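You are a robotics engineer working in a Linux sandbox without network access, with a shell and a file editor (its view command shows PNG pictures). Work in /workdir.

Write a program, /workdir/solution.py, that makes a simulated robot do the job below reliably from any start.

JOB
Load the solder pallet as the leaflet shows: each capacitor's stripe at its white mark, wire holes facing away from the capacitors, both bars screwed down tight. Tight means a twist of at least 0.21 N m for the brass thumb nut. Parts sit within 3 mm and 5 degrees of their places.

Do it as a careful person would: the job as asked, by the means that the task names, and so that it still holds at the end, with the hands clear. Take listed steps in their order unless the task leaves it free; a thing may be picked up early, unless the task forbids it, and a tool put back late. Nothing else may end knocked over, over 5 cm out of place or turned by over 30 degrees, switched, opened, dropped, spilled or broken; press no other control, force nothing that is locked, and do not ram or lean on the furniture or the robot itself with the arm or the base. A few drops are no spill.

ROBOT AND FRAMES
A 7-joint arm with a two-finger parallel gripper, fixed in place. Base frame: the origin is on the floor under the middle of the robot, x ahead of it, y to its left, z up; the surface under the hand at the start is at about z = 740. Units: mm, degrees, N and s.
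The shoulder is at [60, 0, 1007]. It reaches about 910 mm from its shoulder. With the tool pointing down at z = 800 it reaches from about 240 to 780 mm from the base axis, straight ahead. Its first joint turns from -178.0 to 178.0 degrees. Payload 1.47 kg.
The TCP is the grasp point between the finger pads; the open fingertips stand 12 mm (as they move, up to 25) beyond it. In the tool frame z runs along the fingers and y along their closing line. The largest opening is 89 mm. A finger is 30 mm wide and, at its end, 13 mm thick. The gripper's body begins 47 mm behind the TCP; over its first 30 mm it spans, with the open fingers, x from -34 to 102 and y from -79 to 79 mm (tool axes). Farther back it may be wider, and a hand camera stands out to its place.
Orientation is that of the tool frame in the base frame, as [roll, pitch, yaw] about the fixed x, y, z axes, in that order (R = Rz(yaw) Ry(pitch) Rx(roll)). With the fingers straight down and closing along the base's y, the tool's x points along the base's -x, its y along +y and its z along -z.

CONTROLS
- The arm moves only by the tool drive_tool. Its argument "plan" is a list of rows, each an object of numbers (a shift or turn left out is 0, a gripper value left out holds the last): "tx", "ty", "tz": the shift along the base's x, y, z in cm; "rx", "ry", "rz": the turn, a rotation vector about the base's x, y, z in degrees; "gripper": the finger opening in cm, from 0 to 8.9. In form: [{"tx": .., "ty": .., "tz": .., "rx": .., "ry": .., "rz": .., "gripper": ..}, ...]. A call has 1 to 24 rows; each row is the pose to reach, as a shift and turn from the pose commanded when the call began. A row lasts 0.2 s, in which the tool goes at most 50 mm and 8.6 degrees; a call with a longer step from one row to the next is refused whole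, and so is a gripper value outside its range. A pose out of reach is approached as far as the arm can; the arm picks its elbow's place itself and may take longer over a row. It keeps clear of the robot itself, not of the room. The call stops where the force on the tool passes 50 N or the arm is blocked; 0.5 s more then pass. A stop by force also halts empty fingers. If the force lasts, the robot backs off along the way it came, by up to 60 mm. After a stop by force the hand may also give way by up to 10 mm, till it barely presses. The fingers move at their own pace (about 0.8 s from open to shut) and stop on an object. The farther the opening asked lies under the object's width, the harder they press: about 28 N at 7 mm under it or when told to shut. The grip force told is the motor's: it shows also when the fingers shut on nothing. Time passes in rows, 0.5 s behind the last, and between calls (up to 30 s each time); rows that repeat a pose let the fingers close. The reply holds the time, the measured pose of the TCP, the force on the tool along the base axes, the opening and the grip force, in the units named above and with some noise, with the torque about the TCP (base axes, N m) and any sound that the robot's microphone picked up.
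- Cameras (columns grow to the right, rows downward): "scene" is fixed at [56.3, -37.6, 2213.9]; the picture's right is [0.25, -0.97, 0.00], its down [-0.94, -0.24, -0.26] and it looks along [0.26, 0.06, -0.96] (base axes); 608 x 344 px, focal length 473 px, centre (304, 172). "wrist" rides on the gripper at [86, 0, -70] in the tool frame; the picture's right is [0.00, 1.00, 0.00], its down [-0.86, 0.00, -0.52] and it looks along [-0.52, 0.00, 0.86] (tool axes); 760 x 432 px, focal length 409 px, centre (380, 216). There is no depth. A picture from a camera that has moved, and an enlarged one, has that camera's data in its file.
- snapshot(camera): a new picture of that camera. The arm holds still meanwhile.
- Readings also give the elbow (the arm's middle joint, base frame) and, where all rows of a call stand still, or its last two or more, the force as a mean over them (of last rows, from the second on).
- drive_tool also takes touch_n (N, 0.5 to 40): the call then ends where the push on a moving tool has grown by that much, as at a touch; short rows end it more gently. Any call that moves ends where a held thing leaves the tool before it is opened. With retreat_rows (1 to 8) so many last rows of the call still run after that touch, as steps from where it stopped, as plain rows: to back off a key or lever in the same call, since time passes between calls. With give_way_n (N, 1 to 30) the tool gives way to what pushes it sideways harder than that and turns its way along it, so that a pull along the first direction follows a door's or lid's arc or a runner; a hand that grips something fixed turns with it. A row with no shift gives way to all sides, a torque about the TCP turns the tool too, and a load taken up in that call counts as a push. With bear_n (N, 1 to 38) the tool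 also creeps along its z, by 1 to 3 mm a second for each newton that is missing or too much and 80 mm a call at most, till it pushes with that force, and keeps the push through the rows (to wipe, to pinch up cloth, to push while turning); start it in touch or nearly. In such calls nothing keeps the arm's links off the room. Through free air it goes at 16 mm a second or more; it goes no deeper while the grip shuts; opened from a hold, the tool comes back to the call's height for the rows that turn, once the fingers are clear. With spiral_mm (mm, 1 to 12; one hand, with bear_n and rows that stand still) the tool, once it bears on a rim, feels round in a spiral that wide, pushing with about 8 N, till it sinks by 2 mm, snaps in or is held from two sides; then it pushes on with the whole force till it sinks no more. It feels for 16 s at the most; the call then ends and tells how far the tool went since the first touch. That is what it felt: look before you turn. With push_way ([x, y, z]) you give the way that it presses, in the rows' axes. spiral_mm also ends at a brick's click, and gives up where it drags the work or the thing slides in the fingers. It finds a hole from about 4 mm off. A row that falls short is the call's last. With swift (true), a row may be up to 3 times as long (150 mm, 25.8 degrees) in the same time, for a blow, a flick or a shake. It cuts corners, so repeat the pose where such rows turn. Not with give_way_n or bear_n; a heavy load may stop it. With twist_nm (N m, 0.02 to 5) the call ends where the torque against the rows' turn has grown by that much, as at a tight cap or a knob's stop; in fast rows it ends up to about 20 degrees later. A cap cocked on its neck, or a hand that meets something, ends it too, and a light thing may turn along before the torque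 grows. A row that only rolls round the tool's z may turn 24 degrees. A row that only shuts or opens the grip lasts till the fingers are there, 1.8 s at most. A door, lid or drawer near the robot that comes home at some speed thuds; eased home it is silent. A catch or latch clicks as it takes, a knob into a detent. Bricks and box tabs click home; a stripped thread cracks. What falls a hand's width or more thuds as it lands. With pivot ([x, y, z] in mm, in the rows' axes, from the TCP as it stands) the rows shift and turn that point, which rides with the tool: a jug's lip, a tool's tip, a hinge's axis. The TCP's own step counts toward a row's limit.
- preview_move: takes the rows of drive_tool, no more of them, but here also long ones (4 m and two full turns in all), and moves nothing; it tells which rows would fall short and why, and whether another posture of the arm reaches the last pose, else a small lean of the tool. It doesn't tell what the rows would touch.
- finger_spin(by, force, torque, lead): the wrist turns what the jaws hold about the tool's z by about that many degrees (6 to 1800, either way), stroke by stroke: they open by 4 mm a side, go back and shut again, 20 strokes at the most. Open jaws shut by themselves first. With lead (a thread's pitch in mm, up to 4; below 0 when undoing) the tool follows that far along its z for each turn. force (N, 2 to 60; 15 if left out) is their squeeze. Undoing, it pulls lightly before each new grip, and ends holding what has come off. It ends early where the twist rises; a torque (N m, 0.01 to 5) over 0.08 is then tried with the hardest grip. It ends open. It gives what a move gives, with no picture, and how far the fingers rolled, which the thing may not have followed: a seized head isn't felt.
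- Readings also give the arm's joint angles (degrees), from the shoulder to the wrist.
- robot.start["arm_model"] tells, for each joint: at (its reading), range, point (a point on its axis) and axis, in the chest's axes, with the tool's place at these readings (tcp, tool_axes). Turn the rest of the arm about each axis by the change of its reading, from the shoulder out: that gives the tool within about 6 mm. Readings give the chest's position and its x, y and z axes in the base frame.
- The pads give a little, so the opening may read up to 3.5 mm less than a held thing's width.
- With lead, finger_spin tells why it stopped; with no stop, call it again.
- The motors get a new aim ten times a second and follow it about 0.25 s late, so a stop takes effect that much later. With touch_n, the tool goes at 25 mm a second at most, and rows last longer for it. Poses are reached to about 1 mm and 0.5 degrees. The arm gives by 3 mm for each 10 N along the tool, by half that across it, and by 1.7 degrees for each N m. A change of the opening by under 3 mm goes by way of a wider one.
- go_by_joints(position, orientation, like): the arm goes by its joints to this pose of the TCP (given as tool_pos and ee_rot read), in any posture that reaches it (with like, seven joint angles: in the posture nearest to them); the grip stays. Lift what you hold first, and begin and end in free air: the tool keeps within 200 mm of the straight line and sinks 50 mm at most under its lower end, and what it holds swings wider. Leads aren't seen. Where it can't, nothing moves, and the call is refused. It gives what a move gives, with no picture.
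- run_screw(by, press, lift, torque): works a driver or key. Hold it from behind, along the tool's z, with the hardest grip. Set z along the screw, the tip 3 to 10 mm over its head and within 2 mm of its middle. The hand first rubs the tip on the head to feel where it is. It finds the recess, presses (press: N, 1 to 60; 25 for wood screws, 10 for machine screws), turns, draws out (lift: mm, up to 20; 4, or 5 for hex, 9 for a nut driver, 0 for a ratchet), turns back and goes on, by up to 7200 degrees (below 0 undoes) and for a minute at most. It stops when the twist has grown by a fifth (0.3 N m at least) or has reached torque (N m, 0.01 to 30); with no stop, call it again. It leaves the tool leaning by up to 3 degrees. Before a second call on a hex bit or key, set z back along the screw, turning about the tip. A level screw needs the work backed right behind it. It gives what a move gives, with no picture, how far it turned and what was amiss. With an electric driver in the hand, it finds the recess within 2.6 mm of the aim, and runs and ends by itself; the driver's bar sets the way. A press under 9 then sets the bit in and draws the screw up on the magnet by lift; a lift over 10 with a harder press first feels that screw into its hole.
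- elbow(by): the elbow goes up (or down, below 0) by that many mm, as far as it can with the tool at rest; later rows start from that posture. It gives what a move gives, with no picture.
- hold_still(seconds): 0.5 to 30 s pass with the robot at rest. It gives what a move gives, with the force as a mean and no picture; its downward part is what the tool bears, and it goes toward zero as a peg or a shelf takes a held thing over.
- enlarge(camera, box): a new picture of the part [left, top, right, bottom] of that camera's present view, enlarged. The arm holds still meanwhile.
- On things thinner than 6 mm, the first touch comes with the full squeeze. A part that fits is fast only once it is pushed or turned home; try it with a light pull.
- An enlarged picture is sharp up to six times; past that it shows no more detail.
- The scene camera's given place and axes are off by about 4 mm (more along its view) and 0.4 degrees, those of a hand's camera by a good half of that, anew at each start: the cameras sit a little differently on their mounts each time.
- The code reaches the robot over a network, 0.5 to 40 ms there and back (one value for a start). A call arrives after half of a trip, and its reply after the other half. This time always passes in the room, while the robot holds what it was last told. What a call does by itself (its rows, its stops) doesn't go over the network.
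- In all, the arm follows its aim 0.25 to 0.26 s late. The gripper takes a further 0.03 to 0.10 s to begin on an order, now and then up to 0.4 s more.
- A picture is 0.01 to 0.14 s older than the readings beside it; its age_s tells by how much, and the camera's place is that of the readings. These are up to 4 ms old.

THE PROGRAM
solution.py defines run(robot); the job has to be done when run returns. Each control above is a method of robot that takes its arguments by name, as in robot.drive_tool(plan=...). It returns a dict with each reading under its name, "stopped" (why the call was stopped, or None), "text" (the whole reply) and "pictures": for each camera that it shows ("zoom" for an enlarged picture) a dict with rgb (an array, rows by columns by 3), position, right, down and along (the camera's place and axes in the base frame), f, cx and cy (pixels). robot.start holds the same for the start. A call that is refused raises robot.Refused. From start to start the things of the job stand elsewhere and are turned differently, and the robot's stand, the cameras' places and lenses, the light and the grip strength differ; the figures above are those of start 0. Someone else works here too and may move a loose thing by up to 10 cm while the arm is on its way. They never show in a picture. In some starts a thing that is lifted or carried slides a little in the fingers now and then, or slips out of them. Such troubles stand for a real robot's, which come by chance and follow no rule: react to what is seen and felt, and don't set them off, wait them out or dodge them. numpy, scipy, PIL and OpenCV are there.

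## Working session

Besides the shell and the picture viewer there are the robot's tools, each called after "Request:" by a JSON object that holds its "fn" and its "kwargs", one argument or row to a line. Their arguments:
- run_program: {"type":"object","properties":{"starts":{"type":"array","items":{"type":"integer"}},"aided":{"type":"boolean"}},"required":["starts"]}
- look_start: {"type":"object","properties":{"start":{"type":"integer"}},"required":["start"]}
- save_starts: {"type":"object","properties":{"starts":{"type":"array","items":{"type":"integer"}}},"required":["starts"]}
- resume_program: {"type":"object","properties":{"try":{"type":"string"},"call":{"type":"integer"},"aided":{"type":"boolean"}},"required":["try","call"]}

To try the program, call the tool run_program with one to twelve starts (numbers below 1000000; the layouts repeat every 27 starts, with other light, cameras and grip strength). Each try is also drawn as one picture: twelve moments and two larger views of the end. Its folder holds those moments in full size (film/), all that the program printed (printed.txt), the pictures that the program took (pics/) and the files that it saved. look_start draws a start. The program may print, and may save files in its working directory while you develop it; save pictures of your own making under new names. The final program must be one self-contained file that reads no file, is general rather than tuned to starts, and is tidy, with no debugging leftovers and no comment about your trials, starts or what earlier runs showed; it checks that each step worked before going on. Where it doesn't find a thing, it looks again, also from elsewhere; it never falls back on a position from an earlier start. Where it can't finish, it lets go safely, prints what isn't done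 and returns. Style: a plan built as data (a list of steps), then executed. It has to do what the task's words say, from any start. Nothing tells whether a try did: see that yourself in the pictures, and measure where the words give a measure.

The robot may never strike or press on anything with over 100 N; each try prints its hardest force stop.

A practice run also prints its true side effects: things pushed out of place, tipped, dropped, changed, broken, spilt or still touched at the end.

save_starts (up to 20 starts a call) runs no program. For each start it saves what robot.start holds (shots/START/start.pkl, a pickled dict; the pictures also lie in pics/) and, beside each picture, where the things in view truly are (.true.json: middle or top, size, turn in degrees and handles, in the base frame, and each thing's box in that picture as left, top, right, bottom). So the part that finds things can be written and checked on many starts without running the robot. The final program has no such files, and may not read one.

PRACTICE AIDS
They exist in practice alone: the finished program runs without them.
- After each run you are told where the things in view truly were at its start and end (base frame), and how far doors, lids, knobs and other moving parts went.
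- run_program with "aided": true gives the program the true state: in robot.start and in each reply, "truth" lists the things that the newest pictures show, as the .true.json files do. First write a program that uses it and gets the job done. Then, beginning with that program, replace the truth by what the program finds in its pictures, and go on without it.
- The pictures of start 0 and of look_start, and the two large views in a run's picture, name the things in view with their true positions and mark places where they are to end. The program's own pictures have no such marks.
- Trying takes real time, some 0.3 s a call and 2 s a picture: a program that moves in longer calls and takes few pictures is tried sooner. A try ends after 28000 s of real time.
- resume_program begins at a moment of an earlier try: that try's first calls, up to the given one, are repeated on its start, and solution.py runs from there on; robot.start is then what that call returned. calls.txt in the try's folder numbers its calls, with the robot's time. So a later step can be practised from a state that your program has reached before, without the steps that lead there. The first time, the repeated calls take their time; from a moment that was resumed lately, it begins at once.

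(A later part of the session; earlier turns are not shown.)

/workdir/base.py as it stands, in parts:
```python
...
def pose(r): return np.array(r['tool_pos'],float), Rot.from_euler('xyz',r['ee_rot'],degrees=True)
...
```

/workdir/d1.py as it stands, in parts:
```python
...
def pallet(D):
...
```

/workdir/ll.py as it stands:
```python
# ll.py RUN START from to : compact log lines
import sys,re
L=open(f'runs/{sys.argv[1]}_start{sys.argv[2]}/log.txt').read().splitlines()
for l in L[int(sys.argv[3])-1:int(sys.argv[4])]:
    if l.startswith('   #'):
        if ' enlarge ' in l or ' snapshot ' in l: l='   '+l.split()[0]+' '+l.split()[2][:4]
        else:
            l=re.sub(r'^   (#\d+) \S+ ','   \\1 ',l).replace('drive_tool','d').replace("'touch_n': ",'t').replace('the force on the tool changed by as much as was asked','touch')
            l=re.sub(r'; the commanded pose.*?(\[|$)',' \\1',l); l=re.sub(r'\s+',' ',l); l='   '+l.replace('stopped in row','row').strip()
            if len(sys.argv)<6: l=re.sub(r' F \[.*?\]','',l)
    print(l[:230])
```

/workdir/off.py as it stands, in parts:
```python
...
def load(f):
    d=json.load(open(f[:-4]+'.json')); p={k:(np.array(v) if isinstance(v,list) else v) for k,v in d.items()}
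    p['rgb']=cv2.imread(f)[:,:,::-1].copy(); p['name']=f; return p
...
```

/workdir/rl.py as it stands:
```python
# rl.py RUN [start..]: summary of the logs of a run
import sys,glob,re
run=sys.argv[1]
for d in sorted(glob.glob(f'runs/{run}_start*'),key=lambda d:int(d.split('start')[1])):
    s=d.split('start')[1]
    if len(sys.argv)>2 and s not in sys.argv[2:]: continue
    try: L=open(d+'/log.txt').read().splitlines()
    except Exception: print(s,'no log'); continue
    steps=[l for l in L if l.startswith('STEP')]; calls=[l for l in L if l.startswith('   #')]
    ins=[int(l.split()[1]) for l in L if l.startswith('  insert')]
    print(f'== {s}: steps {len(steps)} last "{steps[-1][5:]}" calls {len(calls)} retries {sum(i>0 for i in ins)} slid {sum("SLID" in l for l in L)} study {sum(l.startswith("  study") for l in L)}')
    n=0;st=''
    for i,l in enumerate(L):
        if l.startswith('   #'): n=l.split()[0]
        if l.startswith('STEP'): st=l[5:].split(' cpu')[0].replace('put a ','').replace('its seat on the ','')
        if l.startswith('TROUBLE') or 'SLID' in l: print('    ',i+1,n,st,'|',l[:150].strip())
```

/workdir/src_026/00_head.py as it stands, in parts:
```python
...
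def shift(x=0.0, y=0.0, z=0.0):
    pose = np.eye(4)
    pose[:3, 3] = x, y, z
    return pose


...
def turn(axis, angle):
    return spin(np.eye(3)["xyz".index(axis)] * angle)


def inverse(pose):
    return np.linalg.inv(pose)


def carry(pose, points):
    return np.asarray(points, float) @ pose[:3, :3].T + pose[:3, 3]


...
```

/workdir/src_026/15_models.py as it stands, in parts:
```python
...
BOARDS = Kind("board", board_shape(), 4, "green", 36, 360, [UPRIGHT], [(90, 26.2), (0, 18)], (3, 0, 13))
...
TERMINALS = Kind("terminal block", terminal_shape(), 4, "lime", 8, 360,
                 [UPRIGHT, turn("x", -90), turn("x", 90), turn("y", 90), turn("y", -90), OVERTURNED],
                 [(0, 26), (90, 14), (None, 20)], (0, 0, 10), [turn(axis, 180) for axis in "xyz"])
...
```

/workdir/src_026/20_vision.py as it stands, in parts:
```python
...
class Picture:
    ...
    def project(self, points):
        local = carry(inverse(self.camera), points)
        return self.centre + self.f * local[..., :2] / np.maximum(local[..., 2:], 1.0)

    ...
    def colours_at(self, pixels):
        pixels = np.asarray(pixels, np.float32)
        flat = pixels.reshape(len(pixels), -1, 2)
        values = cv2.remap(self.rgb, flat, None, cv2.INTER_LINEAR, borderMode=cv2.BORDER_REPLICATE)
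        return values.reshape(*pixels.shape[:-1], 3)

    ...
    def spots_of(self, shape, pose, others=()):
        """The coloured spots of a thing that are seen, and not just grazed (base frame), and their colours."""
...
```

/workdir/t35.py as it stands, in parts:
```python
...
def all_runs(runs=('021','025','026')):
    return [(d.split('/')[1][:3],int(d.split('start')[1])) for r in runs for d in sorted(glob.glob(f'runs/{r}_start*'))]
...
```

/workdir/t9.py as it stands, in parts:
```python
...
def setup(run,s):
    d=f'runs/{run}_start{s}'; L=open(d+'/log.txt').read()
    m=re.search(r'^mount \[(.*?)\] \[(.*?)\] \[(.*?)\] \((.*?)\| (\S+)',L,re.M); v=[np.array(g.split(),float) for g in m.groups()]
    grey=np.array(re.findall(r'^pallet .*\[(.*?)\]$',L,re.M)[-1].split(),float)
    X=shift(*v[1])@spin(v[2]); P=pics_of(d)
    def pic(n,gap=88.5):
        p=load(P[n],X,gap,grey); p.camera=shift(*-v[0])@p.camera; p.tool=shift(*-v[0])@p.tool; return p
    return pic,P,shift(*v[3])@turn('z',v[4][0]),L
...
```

```bash
cd /workdir; python rl.py 027 | grep -v SLID | grep -v "left the tool" | cut -c1-150 | awk 'NR<=22'; python rl.py 027 158 | grep -v SLID | cut -c1-160 | head -24
```

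```text
== 140: steps 27 last "take the hand away cpu 123.56" calls 713 retries 2 slid 6 study 2
== 141: steps 27 last "take the hand away cpu 87.65" calls 654 retries 1 slid 0 study 0
== 143: steps 27 last "take the hand away cpu 97.81" calls 704 retries 4 slid 0 study 0
     132 #76 board on the near left pocket | TROUBLE the fingers did not shut on the board
== 145: steps 27 last "take the hand away cpu 96.79" calls 650 retries 1 slid 0 study 0
     628 #411 terminal block on the near left board | TROUBLE something is in the fingers' way at the terminal block
== 147: steps 27 last "take the hand away cpu 87.31" calls 590 retries 0 slid 0 study 0
== 148: steps 27 last "take the hand away cpu 107.79" calls 614 retries 2 slid 1 study 2
     66 #33 board on the far left pocket | TROUBLE the board is not where it was seen
     125 #71 board on the far right pocket | TROUBLE something is in the fingers' way at the board
== 150: steps 27 last "take the hand away cpu 103.01" calls 719 retries 1 slid 0 study 2
     521 #341 capacitor on the near right board | TROUBLE the fingers did not shut on the capacitor
== 152: steps 27 last "take the hand away cpu 84.55" calls 654 retries 3 slid 0 study 0
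== 158: steps 18 last "put a terminal block on the near right board cpu 1038.27" calls 2353 retries 83 slid 9 study 29
     831 #544 terminal block on the far left board | TROUBLE there is no way to take the terminal block
     851 #557 terminal block on the far left board | TROUBLE there is no way to take the terminal block
     866 #566 terminal block on the far left board | TROUBLE there is no way to take the terminal block
     1069 #693 terminal block on the near left board | TROUBLE the terminal block does not go into its place
     1164 #747 terminal block on the near left board | TROUBLE the terminal block does not go into its place
     1255 #799 terminal block on the near left board | TROUBLE the terminal block does not go into its place
     1346 #851 terminal block on the near left board | TROUBLE the terminal block does not go into its place
     1438 #903 terminal block on the near left board | TROUBLE the terminal block does not go into its place
== 158: steps 18 last "put a terminal block on the near right board cpu 1038.27" calls 2353 retries 83 slid 9 study 29
     147 #82 board on the near left pocket | TROUBLE the arm was stopped in row 9: the held thing left the tool; the commanded pose is now the measured one
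     520 #336 capacitor on the far right board | TROUBLE the arm was stopped in row 17: the held thing left the tool; the commanded pose is now the measured one
     730 #479 capacitor on the near right board | TROUBLE the arm was stopped in row 24: the held thing left the tool; the commanded pose is now the measured on
     831 #544 terminal block on the far left board | TROUBLE there is no way to take the terminal block
     851 #557 terminal block on the far left board | TROUBLE there is no way to take the terminal block
     866 #566 terminal block on the far left board | TROUBLE there is no way to take the terminal block
     896 #588 terminal block on the far left board | TROUBLE the arm was stopped in row 14: the held thing left the tool; the commanded pose is now the measured
     1069 #693 terminal block on the near left board | TROUBLE the terminal block does not go into its place
     1164 #747 terminal block on the near left board | TROUBLE the terminal block does not go into its place
     1255 #799 terminal block on the near left board | TROUBLE the terminal block does not go into its place
     1346 #851 terminal block on the near left board | TROUBLE the terminal block does not go into its place
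     1438 #903 terminal block on the near left board | TROUBLE the terminal block does not go into its place
     1530 #956 terminal block on the near left board | TROUBLE the terminal block does not go into its place
     1622 #1009 terminal block on the near left board | TROUBLE the terminal block does not go into its place
     1713 #1061 terminal block on the near left board | TROUBLE the terminal block does not go into its place
     1808 #1117 terminal block on the near left board | TROUBLE the terminal block does not go into its place
     1898 #1168 terminal block on the near left board | TROUBLE the terminal block does not go into its place
     1992 #1222 terminal block on the near left board | TROUBLE the terminal block does not go into its place
     2087 #1278 terminal block on the near left board | TROUBLE the terminal block does not go into its place
     2117 #1299 terminal block on the near left board | TROUBLE the arm was stopped in row 8: the held thing left the tool; the commanded pose is now the measur
     2242 #1383 terminal block on the near left board | TROUBLE the terminal block does not go into its place
     2281 #1413 terminal block on the near left board | TROUBLE the arm was stopped in row 7: the held thing left the tool; the commanded pose is now the measur
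     2316 #1436 terminal block on the near left board | TROUBLE the terminal block has turned too far in the fingers
```

```bash
cd /workdir && python ll.py 027 158 968 1075 | grep -vE "#[0-9]+ (d [0-9] |enla|snap)[^S]*$" | cut -c1-165 | head -70
```

```text
  in hand 0.87 [-0.01  1.6   0.15] [0.   0.   0.19]
   #642 d 24 (479.6 -99.1 832.4 | -88.2 lean 0.1) gap 13.90 q [ -4 5 -10 136 1 39 74]
  hold 0.88 0.89 0.10 [-0.29 -0.02  0.29] [ 0.    0.12 -0.  ] was [ 1.   -0.   -0.01  0.63 -0.   -1.   -0.    1.63 -0.01  0.   -1.   34.35]
  carrier 0.81 [-3.82  0.93] -0.24
   #650 d 12 {t5} (475.9 -97.4 787.0 | -88.5 lean 0.6) gap 13.90 q [ -4 11 -9 138 4 32 72] row 11: touch
  insert 0 height 0.05 [0.36 0.48] [ 0.14  0.16 -0.09]
  examine terminal block 0.86 (474.0 -97.8 752.6 | -88.1 lean 0.0) free 0.02 (473.6 -98.0 753.0 | -88.1 lean 1.5) rival 0.57
  sits the far right board [0.17 0.36 0.  ] [0.   0.   0.16]
STEP put a terminal block on the near left board cpu 272.21
  move 0.98 14 (377.1 459.7 773.3 | -54.7 lean 0.0) -> (361.4 36.0 785.9 | -88.1 lean 0.0)
   #655 d 20 (377.3 459.2 833.9 | -54.7 lean 0.3) gap 60.10 q [ 36 27 21 106 -12 49 118]
  examine terminal block 0.87 (373.9 458.7 740.0 | -54.8 lean 0.0) free 0.00 (373.9 458.8 740.0 | -54.8 lean 0.1) rival 0.54
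  sits the near left board [ 12.47 422.7  -12.6 ] [ 0.   0.  33.2]
  move 0.80 14 (373.9 458.7 773.3 | -54.8 lean 0.0) -> (361.4 36.0 785.9 | -88.1 lean 0.0)
  in hand 0.43 [ 0.1  -0.28  0.09] [ 0.   -0.    0.16]
   #663 d 23 (361.0 39.1 805.6 | -88.3 lean 0.3) gap 14.20 q [ 8 -14 -1 162 -1 32 97]
  hold 0.41 0.39 0.29 [-0.2  -0.26  0.14] [-0.   -0.03  0.  ] was [ 1.   -0.    0.    0.8  -0.   -1.    0.   -0.35  0.   -0.   -1.   33.7 ]
  carrier 0.31 [-11.67 -11.71] 0.37
  follow True 0.31 [-0.39  0.6 ] 0.53
  FOLLOW 0.40 (array([-3.34373753, -0.92385162]), np.float64(-0.12553905056316392))
  insert 0 height 19.61 [0.49 0.29] [-0.24 -0.29 -0.12]
  hold 0.39 0.41 0.33 [-0.23 -0.29  0.  ] [-0.   0.2  0. ] was [ 1.   -0.    0.    0.8  -0.   -1.    0.   -0.35  0.   -0.   -1.   33.7 ]
  carrier 0.31 [-11.07 -12.21] -1.58
  follow True 0.35 [-1.07  0.48] 0.88
  FOLLOW 0.36 (array([ -2.77285124, -10.85108124]), np.float64(-0.07273565596369086))
  insert 1 height 18.71 [ 0.39 -0.25] [-0.14 -0.28 -0.12]
  hold 0.33 0.38 0.86 [-0.21 -0.23 -0.56] [-0.    0.55  0.  ] was [ 1.   -0.    0.    0.8  -0.   -1.    0.   -0.35  0.   -0.   -1.   33.7 ]
  carrier 0.34 [-11.39 -12.21] -1.37
  follow True 0.37 [-1.34  0.54] 0.63
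  FOLLOW 0.55 (array([-3.31006209,  0.98281425]), np.float64(-0.03220597836577571))
  insert 2 height 11.80 [ 0.75 -0.19] [-0.15  0.12  0.01]
  hold 0.32 0.38 1.11 [-0.14 -0.3  -0.62] [-0.   1.1  0. ] was [ 1.   -0.    0.    0.8  -0.   -1.    0.   -0.35  0.   -0.   -1.   33.7 ]
  carrier 0.32 [ -5.99 -13.14] -0.21
  follow True 0.53 [-0.08 -0.14] -0.03
  FOLLOW 0.53 (array([-0.08366407, -0.14323858]), np.float64(-0.03141089698063241))
  insert 3 height 11.70 [ 0.31 -0.17] [0.05 0.02 0.01]
  hold 0.33 0.40 1.09 [-0.15 -0.3  -0.61] [-0.    1.07  0.  ] was [ 1.   -0.    0.    0.8  -0.   -1.    0.   -0.35  0.   -0.   -1.   33.7 ]
  carrier 0.32 [-10.07 -12.75] 0.95
  follow True 0.53 [-0.16 -0.01] 0.03
  FOLLOW 0.53 (array([-0.16183991, -0.00639935]), np.float64(0.029354119274572786))
  insert 4 height 11.40 [0.91 1.13] [0.05 0.02 0.01]
  hold 0.32 0.38 0.90 [-0.28 -0.33 -0.54] [-0.    0.53  0.  ] was [ 1.   -0.    0.    0.8  -0.   -1.    0.   -0.35  0.   -0.   -1.   33.7 ]
  carrier 0.32 [ -6.26 -12.9 ] 0.27
  follow True 0.52 [-0.02 -0.02] 0.05
  FOLLOW 0.52 (array([-0.01940676, -0.02284352]), np.float64(0.04617163836107292))
  insert 5 height 11.80 [0.91 0.63] [0.05 0.02 0.11]
TROUBLE the terminal block does not go into its place
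   #694 d 19 (449.8 -281.3 818.9 | -149.9 lean 0.2) gap 14.20 q [-17 16 -19 125 8 41 109]
  hold 0.31 0.39 0.64 [-0.38 -0.29 -0.22] [-0.    0.31  0.  ] was [ 1.   -0.    0.    0.8  -0.   -1.    0.   -0.35  0.   -0.   -1.   33.7 ]
  SLID
```

```bash
cd /workdir && awk 'NR<=1000' runs/027_start158/log.txt | grep -nE "^STEP|carrier|ollow|OLLOW|TROUBLE|insert|examine" | awk -F: '$1>640' | sed 's/np.float64//; s/array//; s/free .*//' | cut -c1-130
```

```text
644:  examine capacitor 0.77 (390.9 51.2 752.6 | -103.1 lean 0.0) 
648:  carrier 0.84 [0.94 1.83] -0.01
650:STEP put a capacitor on the near right board cpu 92.61
655:  examine capacitor 0.52 (379.2 182.9 750.9 | 88.3 lean 90.0) 
690:  examine capacitor 0.31 (442.1 -265.8 750.9 | -0.7 lean 90.0) 
718:  examine capacitor 0.65 (449.9 -282.7 740.0 | 150.0 lean 0.0) 
730:TROUBLE the arm was stopped in row 24: the held thing left the tool; the commanded pose is now the measured one
738:  follow True 0.74 [ 0.1  -1.84] 0.01
739:  FOLLOW 0.74 (([ 0.09818046, -1.86667749]), (0.01533790135566143))
755:  examine capacitor 0.29 (408.4 -180.1 770.0 | 0.0 lean 0.0) 
785:  examine capacitor 0.65 (450.2 -282.9 740.0 | 150.0 lean 0.0) 
804:  carrier 0.79 [-3.61  1.17] 0.14
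808:  insert 0 height 0.24 [ 0.29 -0.14] [ 0.01 -0.03 -0.01]
812:  examine capacitor 0.78 (388.1 -88.4 752.6 | -89.8 lean 0.0) 
815:STEP put a terminal block on the far left board cpu 138.75
822:  examine terminal block 0.49 (415.9 71.1 763.9 | -150.7 lean 90.0) 
831:TROUBLE there is no way to take the terminal block
837:  follow True 0.64 [0.81 1.14] -0.04
838:  FOLLOW 0.64 (([0.81237581, 1.13789661]), (-0.03630520611488919))
839:  follow False 0.91 [ 0.29 -0.24] 0.14
843:  examine terminal block 0.36 (407.0 83.0 769.8 | -101.4 lean 29.0) 
851:TROUBLE there is no way to take the terminal block
858:  follow True 0.66 [0.73 1.13] -0.01
859:  FOLLOW 0.66 (([0.74824443, 1.12043788]), (-0.007995659176675593))
860:  follow False 0.91 [-0.5  -0.39] 0.13
864:  examine terminal block 0.55 (375.6 66.5 763.9 | 101.0 lean 90.0) 
866:TROUBLE there is no way to take the terminal block
872:  follow True 0.67 [0.66 0.88] -0.04
873:  FOLLOW 0.67 (([0.66263766, 0.88312013]), (-0.03669601986795992))
874:  follow False 0.90 [-0.5  -0.28] 0.12
878:  examine terminal block 0.53 (373.0 63.9 763.9 | -28.5 lean 90.0) 
896:TROUBLE the arm was stopped in row 14: the held thing left the tool; the commanded pose is now the measured one
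903:  follow True 0.28 [ 0.79 -0.71] -0.41
904:  FOLLOW 0.62 (([ 14.16658482, -10.1064206 ]), (1.8834004999633875))
910:  examine terminal block 0.88 (586.4 157.6 740.0 | -46.2 lean 0.0) 
925:  carrier 0.79 [-1.52 -2.28] -0.16
928:  insert 0 height 24.58 [4.13 1.54] [ 0.61 -0.23  0.21]
933:  carrier 0.76 [ 0.19 -0.32] 0.24
939:  insert 1 height 5.91 [ 0.04 -0.36] [-0.62  0.42 -0.02]
944:  carrier 0.81 [ 0.03 -0.31] -0.20
954:  insert 2 height 0.19 [1.13 2.79] [ 0.01 -0.46  0.18]
958:  examine terminal block 0.93 (471.4 38.5 752.6 | -87.8 lean 0.0) 
960:STEP put a terminal block on the far right board cpu 270.24
964:  examine terminal block 0.86 (349.3 386.7 752.0 | 43.3 lean 0.0) 
981:  carrier 0.81 [-3.82  0.93] -0.24
987:  insert 0 height 0.05 [0.36 0.48] [ 0.14  0.16 -0.09]
991:  examine terminal block 0.86 (474.0 -97.8 752.6 | -88.1 lean 0.0) 
993:STEP put a terminal block on the near left board cpu 272.21
998:  examine terminal block 0.87 (373.9 458.7 740.0 | -54.8 lean 0.0) 
```

```bash
cd /workdir && awk 'NR<=905' runs/027_start158/log.txt | grep -nE "FOUND|blob (term|cap)|gone|study" | sed 's/np.float64//; s/array//' | cut -c1-260 | tail -42; python ll.py 027 158 875 897 | cut -c1-150; grep -nE "^   #(53[6-9]|54[0-4]|57[0-9]) .*(enlarge|snapshot)" runs/027_start158/log.txt | cut -c1-40
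```

```text
47:  blob terminal block [353. 387.] 0.81 (350.2 387.4 752.0 | 43.0 lean 0.0)
48:  blob terminal block [582. 157.] 0.41 (585.8 161.3 740.0 | 131.3 lean 0.0)
49:  blob terminal block [577. 477.] 0.75 (578.7 479.3 740.0 | -106.1 lean 0.0)
50:  blob terminal block [380. 457.] 0.76 (377.1 459.7 740.0 | -54.7 lean 0.0)
51:  blob terminal block [ 366. -309.] 0.37 (366.8 -319.6 759.9 | -90.3 lean 0.0)
52:  blob terminal block [ 316. -319.] 0.50 (322.4 -313.7 746.9 | 22.1 lean 90.0)
55:  blob capacitor [593. 309.] 0.63 (593.7 304.3 752.0 | 0.0 lean 0.0)
56:  blob capacitor [376. 314.] 0.66 (372.7 310.5 752.0 | 0.0 lean 0.0)
57:  blob capacitor [549. 298.] 0.71 (548.5 292.4 752.0 | -0.0 lean 0.0)
58:  blob capacitor [635. 200.] 0.44 (637.6 207.2 740.0 | -0.0 lean 0.0)
59:  blob capacitor [487. 389.] 0.11 (490.0 406.9 752.0 | -0.0 lean 0.0)
60:  blob capacitor [487. 375.] 0.14 (490.8 353.5 752.0 | -0.0 lean 0.0)
61:  blob capacitor [471. 351.] 0.14 (482.4 375.7 763.0 | -0.0 lean 90.0)
62:  blob capacitor [463. 417.] 0.14 (473.1 413.5 740.0 | 0.0 lean 0.0)
63:  blob capacitor [467. 352.] 0.15 (468.3 375.7 763.0 | 1.8 lean 90.0)
64:  blob capacitor [485. 418.] 0.15 (488.5 398.9 752.0 | 0.0 lean 0.0)
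65:FOUND [('board', [0.89, 0.82, 0.87, 0.86]), ('bar', [0.86, 0.74]), ('orange relay', [0.88]), ('blue relay', [0.78, 0.86]), ('thumb nut', [0.59, 0.6]), ('terminal block', [0.81, 0.75, 0.76, 0.5]), ('black relay', [0.69, 0.76]), ('capacitor', [0.63, 0.66, 0.7
532:  blob capacitor [391. 178.] 0.42 (375.9 181.4 751.0 | 88.1 lean 90.0)
533:  blob capacitor [499.  36.] 0.08 (499.0 50.1 751.0 | -0.0 lean 0.0)
662:  study capacitor 0.37 (377.3 182.6 750.9 | 85.4 lean 90.0) free 0.38 (404.3 183.3 756.1 | -91.3 lean 37.5)
695:  study capacitor 0.44 (440.1 -263.0 750.9 | 0.3 lean 90.0) free 0.51 (439.4 -262.9 749.7 | -0.1 lean 90.0)
740:  gone bar (571.9 -356.6 740.0 | 10.3 lean 0.0)
741:  gone terminal block (322.4 -313.7 746.9 | 22.1 lean 90.0)
743:  blob terminal block [406.  92.] 0.61 (397.9 74.9 763.9 | 10.1 lean 90.0)
744:  blob capacitor [ 406. -175.] 0.34 (409.9 -179.7 770.0 | 0.0 lean 0.0)
745:  blob capacitor [501. -73.] 0.19 (507.1 -78.0 761.9 | -64.9 lean 90.0)
746:  blob capacitor [ 656. -308.] 0.01 (649.5 -310.3 751.0 | -0.9 lean 90.0)
747:  blob capacitor [ 655. -347.] 0.08 (648.8 -348.2 750.9 | -0.9 lean 90.0)
748:  blob capacitor [ 660. -248.] 0.01 (649.2 -273.5 751.0 | 162.2 lean 90.0)
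761:  study capacitor 0.47 (407.2 -160.5 751.0 | 3.5 lean 90.0) free 0.47 (407.3 -162.0 753.0 | 3.7 lean 88.7)
829:  study terminal block 0.28 (400.1 75.0 770.9 | 90.1 lean 0.0) free 0.37 (400.0 77.2 768.9 | 85.7 lean 29.0)
849:  study terminal block 0.38 (382.9 75.3 763.9 | 153.9 lean 90.0) free 0.41 (386.9 73.4 767.0 | -25.9 lean 111.0)
885:  study terminal block 0.31 (340.8 53.7 757.9 | 97.3 lean 90.0) free 0.44 (356.6 52.6 755.0 | -90.0 lean 95.4)
905:  blob terminal block [579. 155.] 0.79 (582.7 157.0 740.0 | -46.5 lean 0.0)
   #572 elbow 0 {'by': 300} (360.3 21.8 966.8 | 70.3 lean 31.1) gap 88.70 q [ -7 -39 -9 155 29 63 -98]
   #573 d 10 (378.4 69.8 854.9 | 70.2 lean 0.0) gap 59.50 q [ -8 -19 21 155 10 43 -65]
   #574 enla
  examine terminal block 0.53 (373.0 63.9 763.9 | -28.5 lean 90.0) free 0.01 (373.2 63.9 763.9 | 110.7 lean 87.9) rival 0.50
   #575 d 17 (384.5 51.2 856.5 | -19.7 lean 0.2) gap 88.80 q [-25 -20 35 154 16 44 16]
   #576 enla
   #577 elbow 0 {'by': 300} (384.4 51.3 856.3 | -19.7 lean 0.2) gap 88.80 q [ -7 -18 16 154 7 43 23]
   #578 d 24 (363.9 59.7 855.4 | 145.1 lean 0.3) gap 88.80 q [ 21 -22 -10 158 -6 43 -130]
   #579 d 5 (362.6 61.4 855.7 | 160.2 lean 0.3) gap 88.80 q [ 23 -22 -12 158 -7 44 -143]
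   #580 enla
  study terminal block 0.31 (340.8 53.7 757.9 | 97.3 lean 90.0) free 0.44 (356.6 52.6 755.0 | -90.0 lean 95.4)
  sits the far left board [-102.45    2.82    2.39] [  0.04 -95.41   0.09]
  move 25.92 20 (346.9 52.8 781.3 | 90.1 lean 0.7) -> (450.0 -279.9 774.2 | -180.0 lean 0.0)
   #581 d 17 (347.1 51.3 790.9 | 90.0 lean 0.4) gap 28.50 q [ 12 -12 -2 164 -1 28 -79]
   #582 d 3 (346.8 53.8 791.9 | 90.0 lean 0.3) gap 28.50 q [ 12 -13 -2 164 -1 29 -79]
   #583 d 3 (346.9 53.7 791.9 | 90.0 lean 0.3) gap 28.50 q [ 12 -13 -2 164 -1 29 -79]
   #584 d 3 (347.4 52.5 790.9 | 90.0 lean 0.3) gap 28.50 q [ 12 -12 -2 164 -1 28 -79]
   #585 d 3 {t6} (346.5 51.8 781.2 | 90.0 lean 0.4) gap 28.50 q [ 12 -10 -2 165 -1 26 -79]
   #586 d 2 (346.5 51.8 781.3 | 90.0 lean 0.4) gap 20.70 q [ 12 -10 -2 165 -1 26 -79]
   #587 d 3 (347.0 51.2 789.3 | 90.0 lean 0.4) gap 20.70 q [ 12 -12 -2 164 -1 28 -79]
   #588 d 24 (374.4 -28.3 833.5 | 26.2 lean 0.6) gap 11.20 q [ -5 -16 -1 158 0 38 -32] row 14: the held thing left the tool
TROUBLE the arm was stopped in row 14: the held thing left the tool; the commanded pose is now the measured one
  seek terminal block 4 [346.54  52.58 833.5 ]
821:   #538 None enlarge 0  (470.7 76.1 
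825:   #541 None enlarge 0  (396.2 78.3 
828:   #544 None enlarge 0  (404.5 63.1 
871:   #571 None snapshot 0  (360.5 21.8
877:   #574 None enlarge 0  (378.4 69.8 
880:   #576 None enlarge 0  (384.5 51.2 
```

```bash
cd /workdir && cat lv.py | head -30; sed -n 120,273p src/20_vision.py | grep -n -A32 "^def edge_agreement" ; grep -n -B1 -A22 "def terminal" src/15_models.py; grep -n "Kind(" src/15_models.py; python lv.py 027 158 538 574 576 580
```

```text
# helpers to load the pictures of a run by call number
from lib import *
import re
def pics_of(d):
    fs=sorted(glob.glob(f'{d}/pics/*.png'),key=lambda f:int(f.split('/')[-1].split('_')[0]))[2:]
    ns=[int(l.split()[0][1:]) for l in open(d+'/log.txt') if l.startswith('   #') and (' snapshot ' in l or ' enlarge ' in l)]
    return dict(zip(ns,fs))
def show(d,ns,cols=3,w=640,out='view/a.png'):
    P=pics_of(d); mont([cv2.resize(cv2.imread(P[n]),(w,w*432//760),interpolation=cv2.INTER_AREA) for n in ns],cols,out,ns)
if __name__=='__main__':
    d=f'runs/{sys.argv[1]}_start{sys.argv[2]}'; ns=[int(a) for a in sys.argv[3:]]
    if not ns: print(list(pics_of(d)))
    else: show(d,ns,3 if len(ns)!=4 else 2,560 if len(ns)>2 else 760)
31:def edge_agreement(shape, pose, pictures, others=()):
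32-    """How well the pictures bear out a pose by its edges, 0 to 1."""
33-    edges = []
34-    for picture in pictures:
35-        points, normals = picture.edges_of(shape, pose, others)
36-        if len(points):
37-            width = np.maximum(0.4, 1.1 / picture.scale(points))[:, None]
38-            offsets, strengths = steps_across(picture, points, normals, 1.5 * float(width.mean()))
39-            edges.extend((strengths * np.exp(-0.5 * (offsets / width) ** 2)).max(1))
40-    return float(np.mean(edges)) if len(edges) > 15 else 0.0
41-
42-
43-def colour_agreement(shape, pose, pictures, others=()):
44-    spots = []
45-    for picture in pictures:
46-        points, colours = picture.spots_of(shape, pose, others)
47-        for colour in set(colours):
48-            spots.extend(likeness(picture.colours_at(picture.project(points[colours == colour])), colour, picture.grey))
49-    return float(np.mean(spots)) if len(spots) > 3 else 0.0
50-
51-
52-def score_of(shape, pose, pictures, others=(), glare=0.0):
53-    """Edges and colours together; glare is the share of the colours that is taken on trust."""
54-    return edge_agreement(shape, pose, pictures, others) * (glare + (1 - glare) * colour_agreement(shape, pose, pictures, others))
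55-
56-
57-def slide(shape, poses, picture, radius, grain, others=()):
58-    """Slides each pose up to radius over the picture, in steps of about grain, to where it matches best."""
59-    middle = carry(poses[0], shape.middle)
60-    zoom = min(1.0, 1 / (grain * picture.scale(middle)))
61-    span = int(radius * picture.scale(middle) * zoom) + 1
62-    outline = picture.project(np.vstack([carry(pose, np.vstack([shape.points, shape.spots])) for pose in poses]))
63-    size = np.array(picture.rgb.shape[1::-1])
112-
113:def terminal_shape():
114-    """The wire holes are on the side of -y, under the sloping edge."""
115-    shape = Shape(1.5)
116-    profile = [(-6.9, 0), (6.9, 0), (6.9, 19.9), (-2, 19.9), (-6.9, 15)]
117-    shape.prism(*(np.column_stack([np.full(5, x), profile]) for x in (-12.9, 12.9)))
118-    shape.markings_on((0, -1, 0), [corners(x, 10.6, 4, 5.3, -7.2)[:, [0, 2, 1]] for x in TERMINAL_SCREWS])
119-    for x in TERMINAL_SCREWS:
120-        shape.ring(x, 2.65, 2.1, 20.2)
121-        shape.paint("plain", [[x, 2.65, 20.4]])
122-        shape.paint("dark", [[x, -6.9, 9.7], [x, -6.9, 11.5]])
123-    shape.paint("lime", np.vstack([patch(0, -1.5, 18, 0, 20, 4, 1), patch(0, -4.5, 18, 0, 17.5, 4, 1)]))
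124-    shape.paint("green", np.vstack([patch(0, 0, 18, 7, 0, 4, 2), patch(0, -6.9, 18, 0, 5.5, 4, 1),
125-                                    *[patch(0, 6.9, 18, 0, z, 4, 1) for z in (7, 11, 15)],
126-                                    *[patch(0, 0, 26, 6, z, 2, 2) for z in (6, 13)]]))
127-    return shape
128-
129-
130-def bar_shape():
131-    shape = Shape(3)
132-    shape.box(0, 0, 23.7, 246, 0, 11.7)
133-    for y in (-PIN_SPACING, 0, PIN_SPACING):
134-        shape.ring(0, y, 3.7, 11.8)
135-        shape.ring(0, y, 3.7, -0.1)
164:    return Kind(f"{colour} relay", relay_shape(colour), count, colour, 16, 180,
169:BOARDS = Kind("board", board_shape(), 4, "green", 36, 360, [UPRIGHT], [(90, 26.2), (0, 18)], (3, 0, 13))
171:CAPACITORS = Kind("capacitor", capacitor_shape(), 4, "maroon", 10, 0, [UPRIGHT, turn("x", 90), OVERTURNED],
173:TERMINALS = Kind("terminal block", terminal_shape(), 4, "lime", 8, 360,
176:BARS = Kind("bar", bar_shape(), 2, "red", 11, 180, [UPRIGHT, turn("y", 90)], [(0, 24), (None, 12)], (0, 0, 4.5))
177:NUTS = Kind("thumb nut", nut_shape(), 2, "yellow", 12, 0, [UPRIGHT, OVERTURNED, turn("x", 90)],
```

View /workdir/view/a.png

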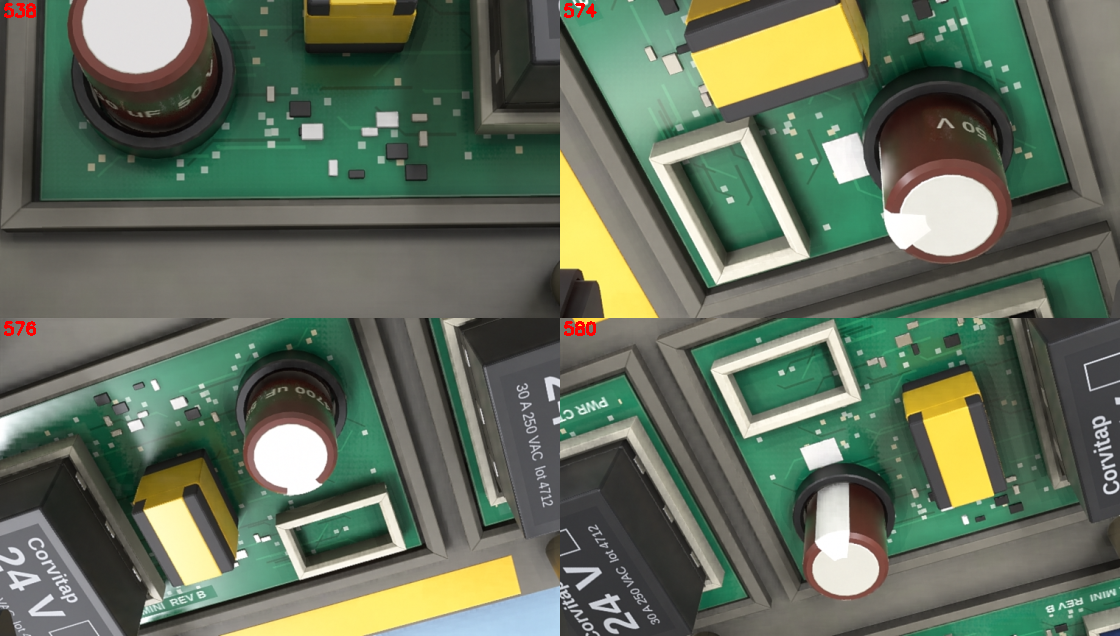

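```bash
cd /workdir && export OMP_NUM_THREADS=1 OPENBLAS_NUM_THREADS=1
cat > t37.py <<'EOF'
# colours of terminals and boards in examine pictures -> greens.pkl
from t35 import *
import pickle
out=[]
for run,s in all_runs(('021','025','026','027')):
    if (run,s) in (('027',158),('021',61)): continue
    pic,P,pal,L=setup(run,s); n=0
    for l in L.splitlines():
        if l.startswith('   #'): n=int(l.split()[0][1:]); gap=float(l.split('gap ')[1].split()[0])
        m=re.match(r'  examine (terminal block|board) (\S+) \((.*?)\| (\S+) lean (\S+)\)',l)
        if m and float(m[5])<.5 and float(m[2])>.7 and n in P:
            kind=TERMINALS if m[1][0]=='t' else BOARDS; pose=shift(*map(float,m[3].split()))@turn('z',float(m[4])); p=pic(n,gap)
            pts,cols=p.spots_of(kind.shape,pose); loc=carry(inverse(pose),pts); c=p.colours_at(p.project(pts))
            hsv=cv2.cvtColor((c*np.array([1.04,1,.88])/p.grey).astype(np.float32)[None],cv2.COLOR_RGB2HSV)[0]
            seated=abs(pose[2,3]-752.6)<.3
            for q,col,h in zip(loc,cols,hsv):
                if col in('lime','green'): out.append((s,m[1][0]+col[0],seated,*q,*h))
pickle.dump(out,open('greens.pkl','wb'))
EOF
python t37.py; python - <<'EOF'
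import pickle,numpy as np
o=pickle.load(open('greens.pkl','rb'))
def show(name,a):
    a=np.array([r[6:] for r in a]); print(name.ljust(22),len(a),*[np.percentile(a[:,i],(1,5,25,50,75,95,99)).round(2 if i else 0) for i in range(3)])
show('board',[r for r in o if r[1]=='bg'])
show('term top',[r for r in o if r[1]=='tl'])
for seated in (False,True):
    show(f'term back {seated}',[r for r in o if r[1]=='tg' and r[4]>6 and r[2]==seated and r[5]>8])
    show(f'term end {seated}',[r for r in o if r[1]=='tg' and abs(r[3])>12 and r[2]==seated and r[5]>8])
show('term front',[r for r in o if r[1]=='tg' and r[4]<-6 and not r[2]])
EOF
grep -n "green" src/*.py | cut -c1-170
```

```text
board                  6273 [136. 142. 147. 149. 151. 153. 155.] [0.16 0.28 0.48 0.59 0.66 0.74 0.81] [0.72 0.85 1.03 1.16 1.3  1.57 1.86]
term top               6004 [118. 118. 120. 121. 121. 122. 123.] [0.34 0.36 0.43 0.47 0.48 0.5  0.51] [1.31 1.51 1.81 1.99 2.18 2.39 2.67]
term back False        112 [114. 114. 118. 127. 131. 139. 141.] [0.4  0.43 0.46 0.47 0.49 0.52 0.53] [0.44 0.53 0.69 1.13 1.4  1.72 1.76]
term end False         372 [110. 113. 119. 130. 132. 135. 140.] [0.35 0.4  0.44 0.49 0.5  0.52 0.52] [0.69 0.77 0.94 1.13 1.32 1.64 1.92]
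term back True         48 [106. 107. 109. 110. 111. 112. 113.] [0.46 0.46 0.47 0.48 0.49 0.51 0.51] [0.58 0.58 0.71 0.76 0.78 0.82 0.84]
term end True          1040 [108. 111. 115. 116. 117. 118. 119.] [0.46 0.47 0.48 0.49 0.49 0.51 0.52] [0.59 0.74 1.   1.14 1.27 1.42 1.52]
term front             48 [ 35.  40. 122. 130. 133. 141. 142.] [0.07 0.1  0.44 0.48 0.5  0.51 0.52] [0.21 0.34 0.74 0.91 1.08 1.43 1.55]
src/15_models.py:78:    shape.paint("green", np.vstack([patch(0, 35, 108, 0, BOARD, 9, 1), patch(5, -34, 20, 0, BOARD, 3, 1),
src/15_models.py:124:    shape.paint("green", np.vstack([patch(0, 0, 18, 7, 0, 4, 2), patch(0, -6.9, 18, 0, 5.5, 4, 1),
src/15_models.py:169:BOARDS = Kind("board", board_shape(), 4, "green", 36, 360, [UPRIGHT], [(90, 26.2), (0, 18)], (3, 0, 13))
src/17_colour.py:19:    "green": ((85, 100, 160, 180), (0.1, 0.28, 2, 3), ANY),
```

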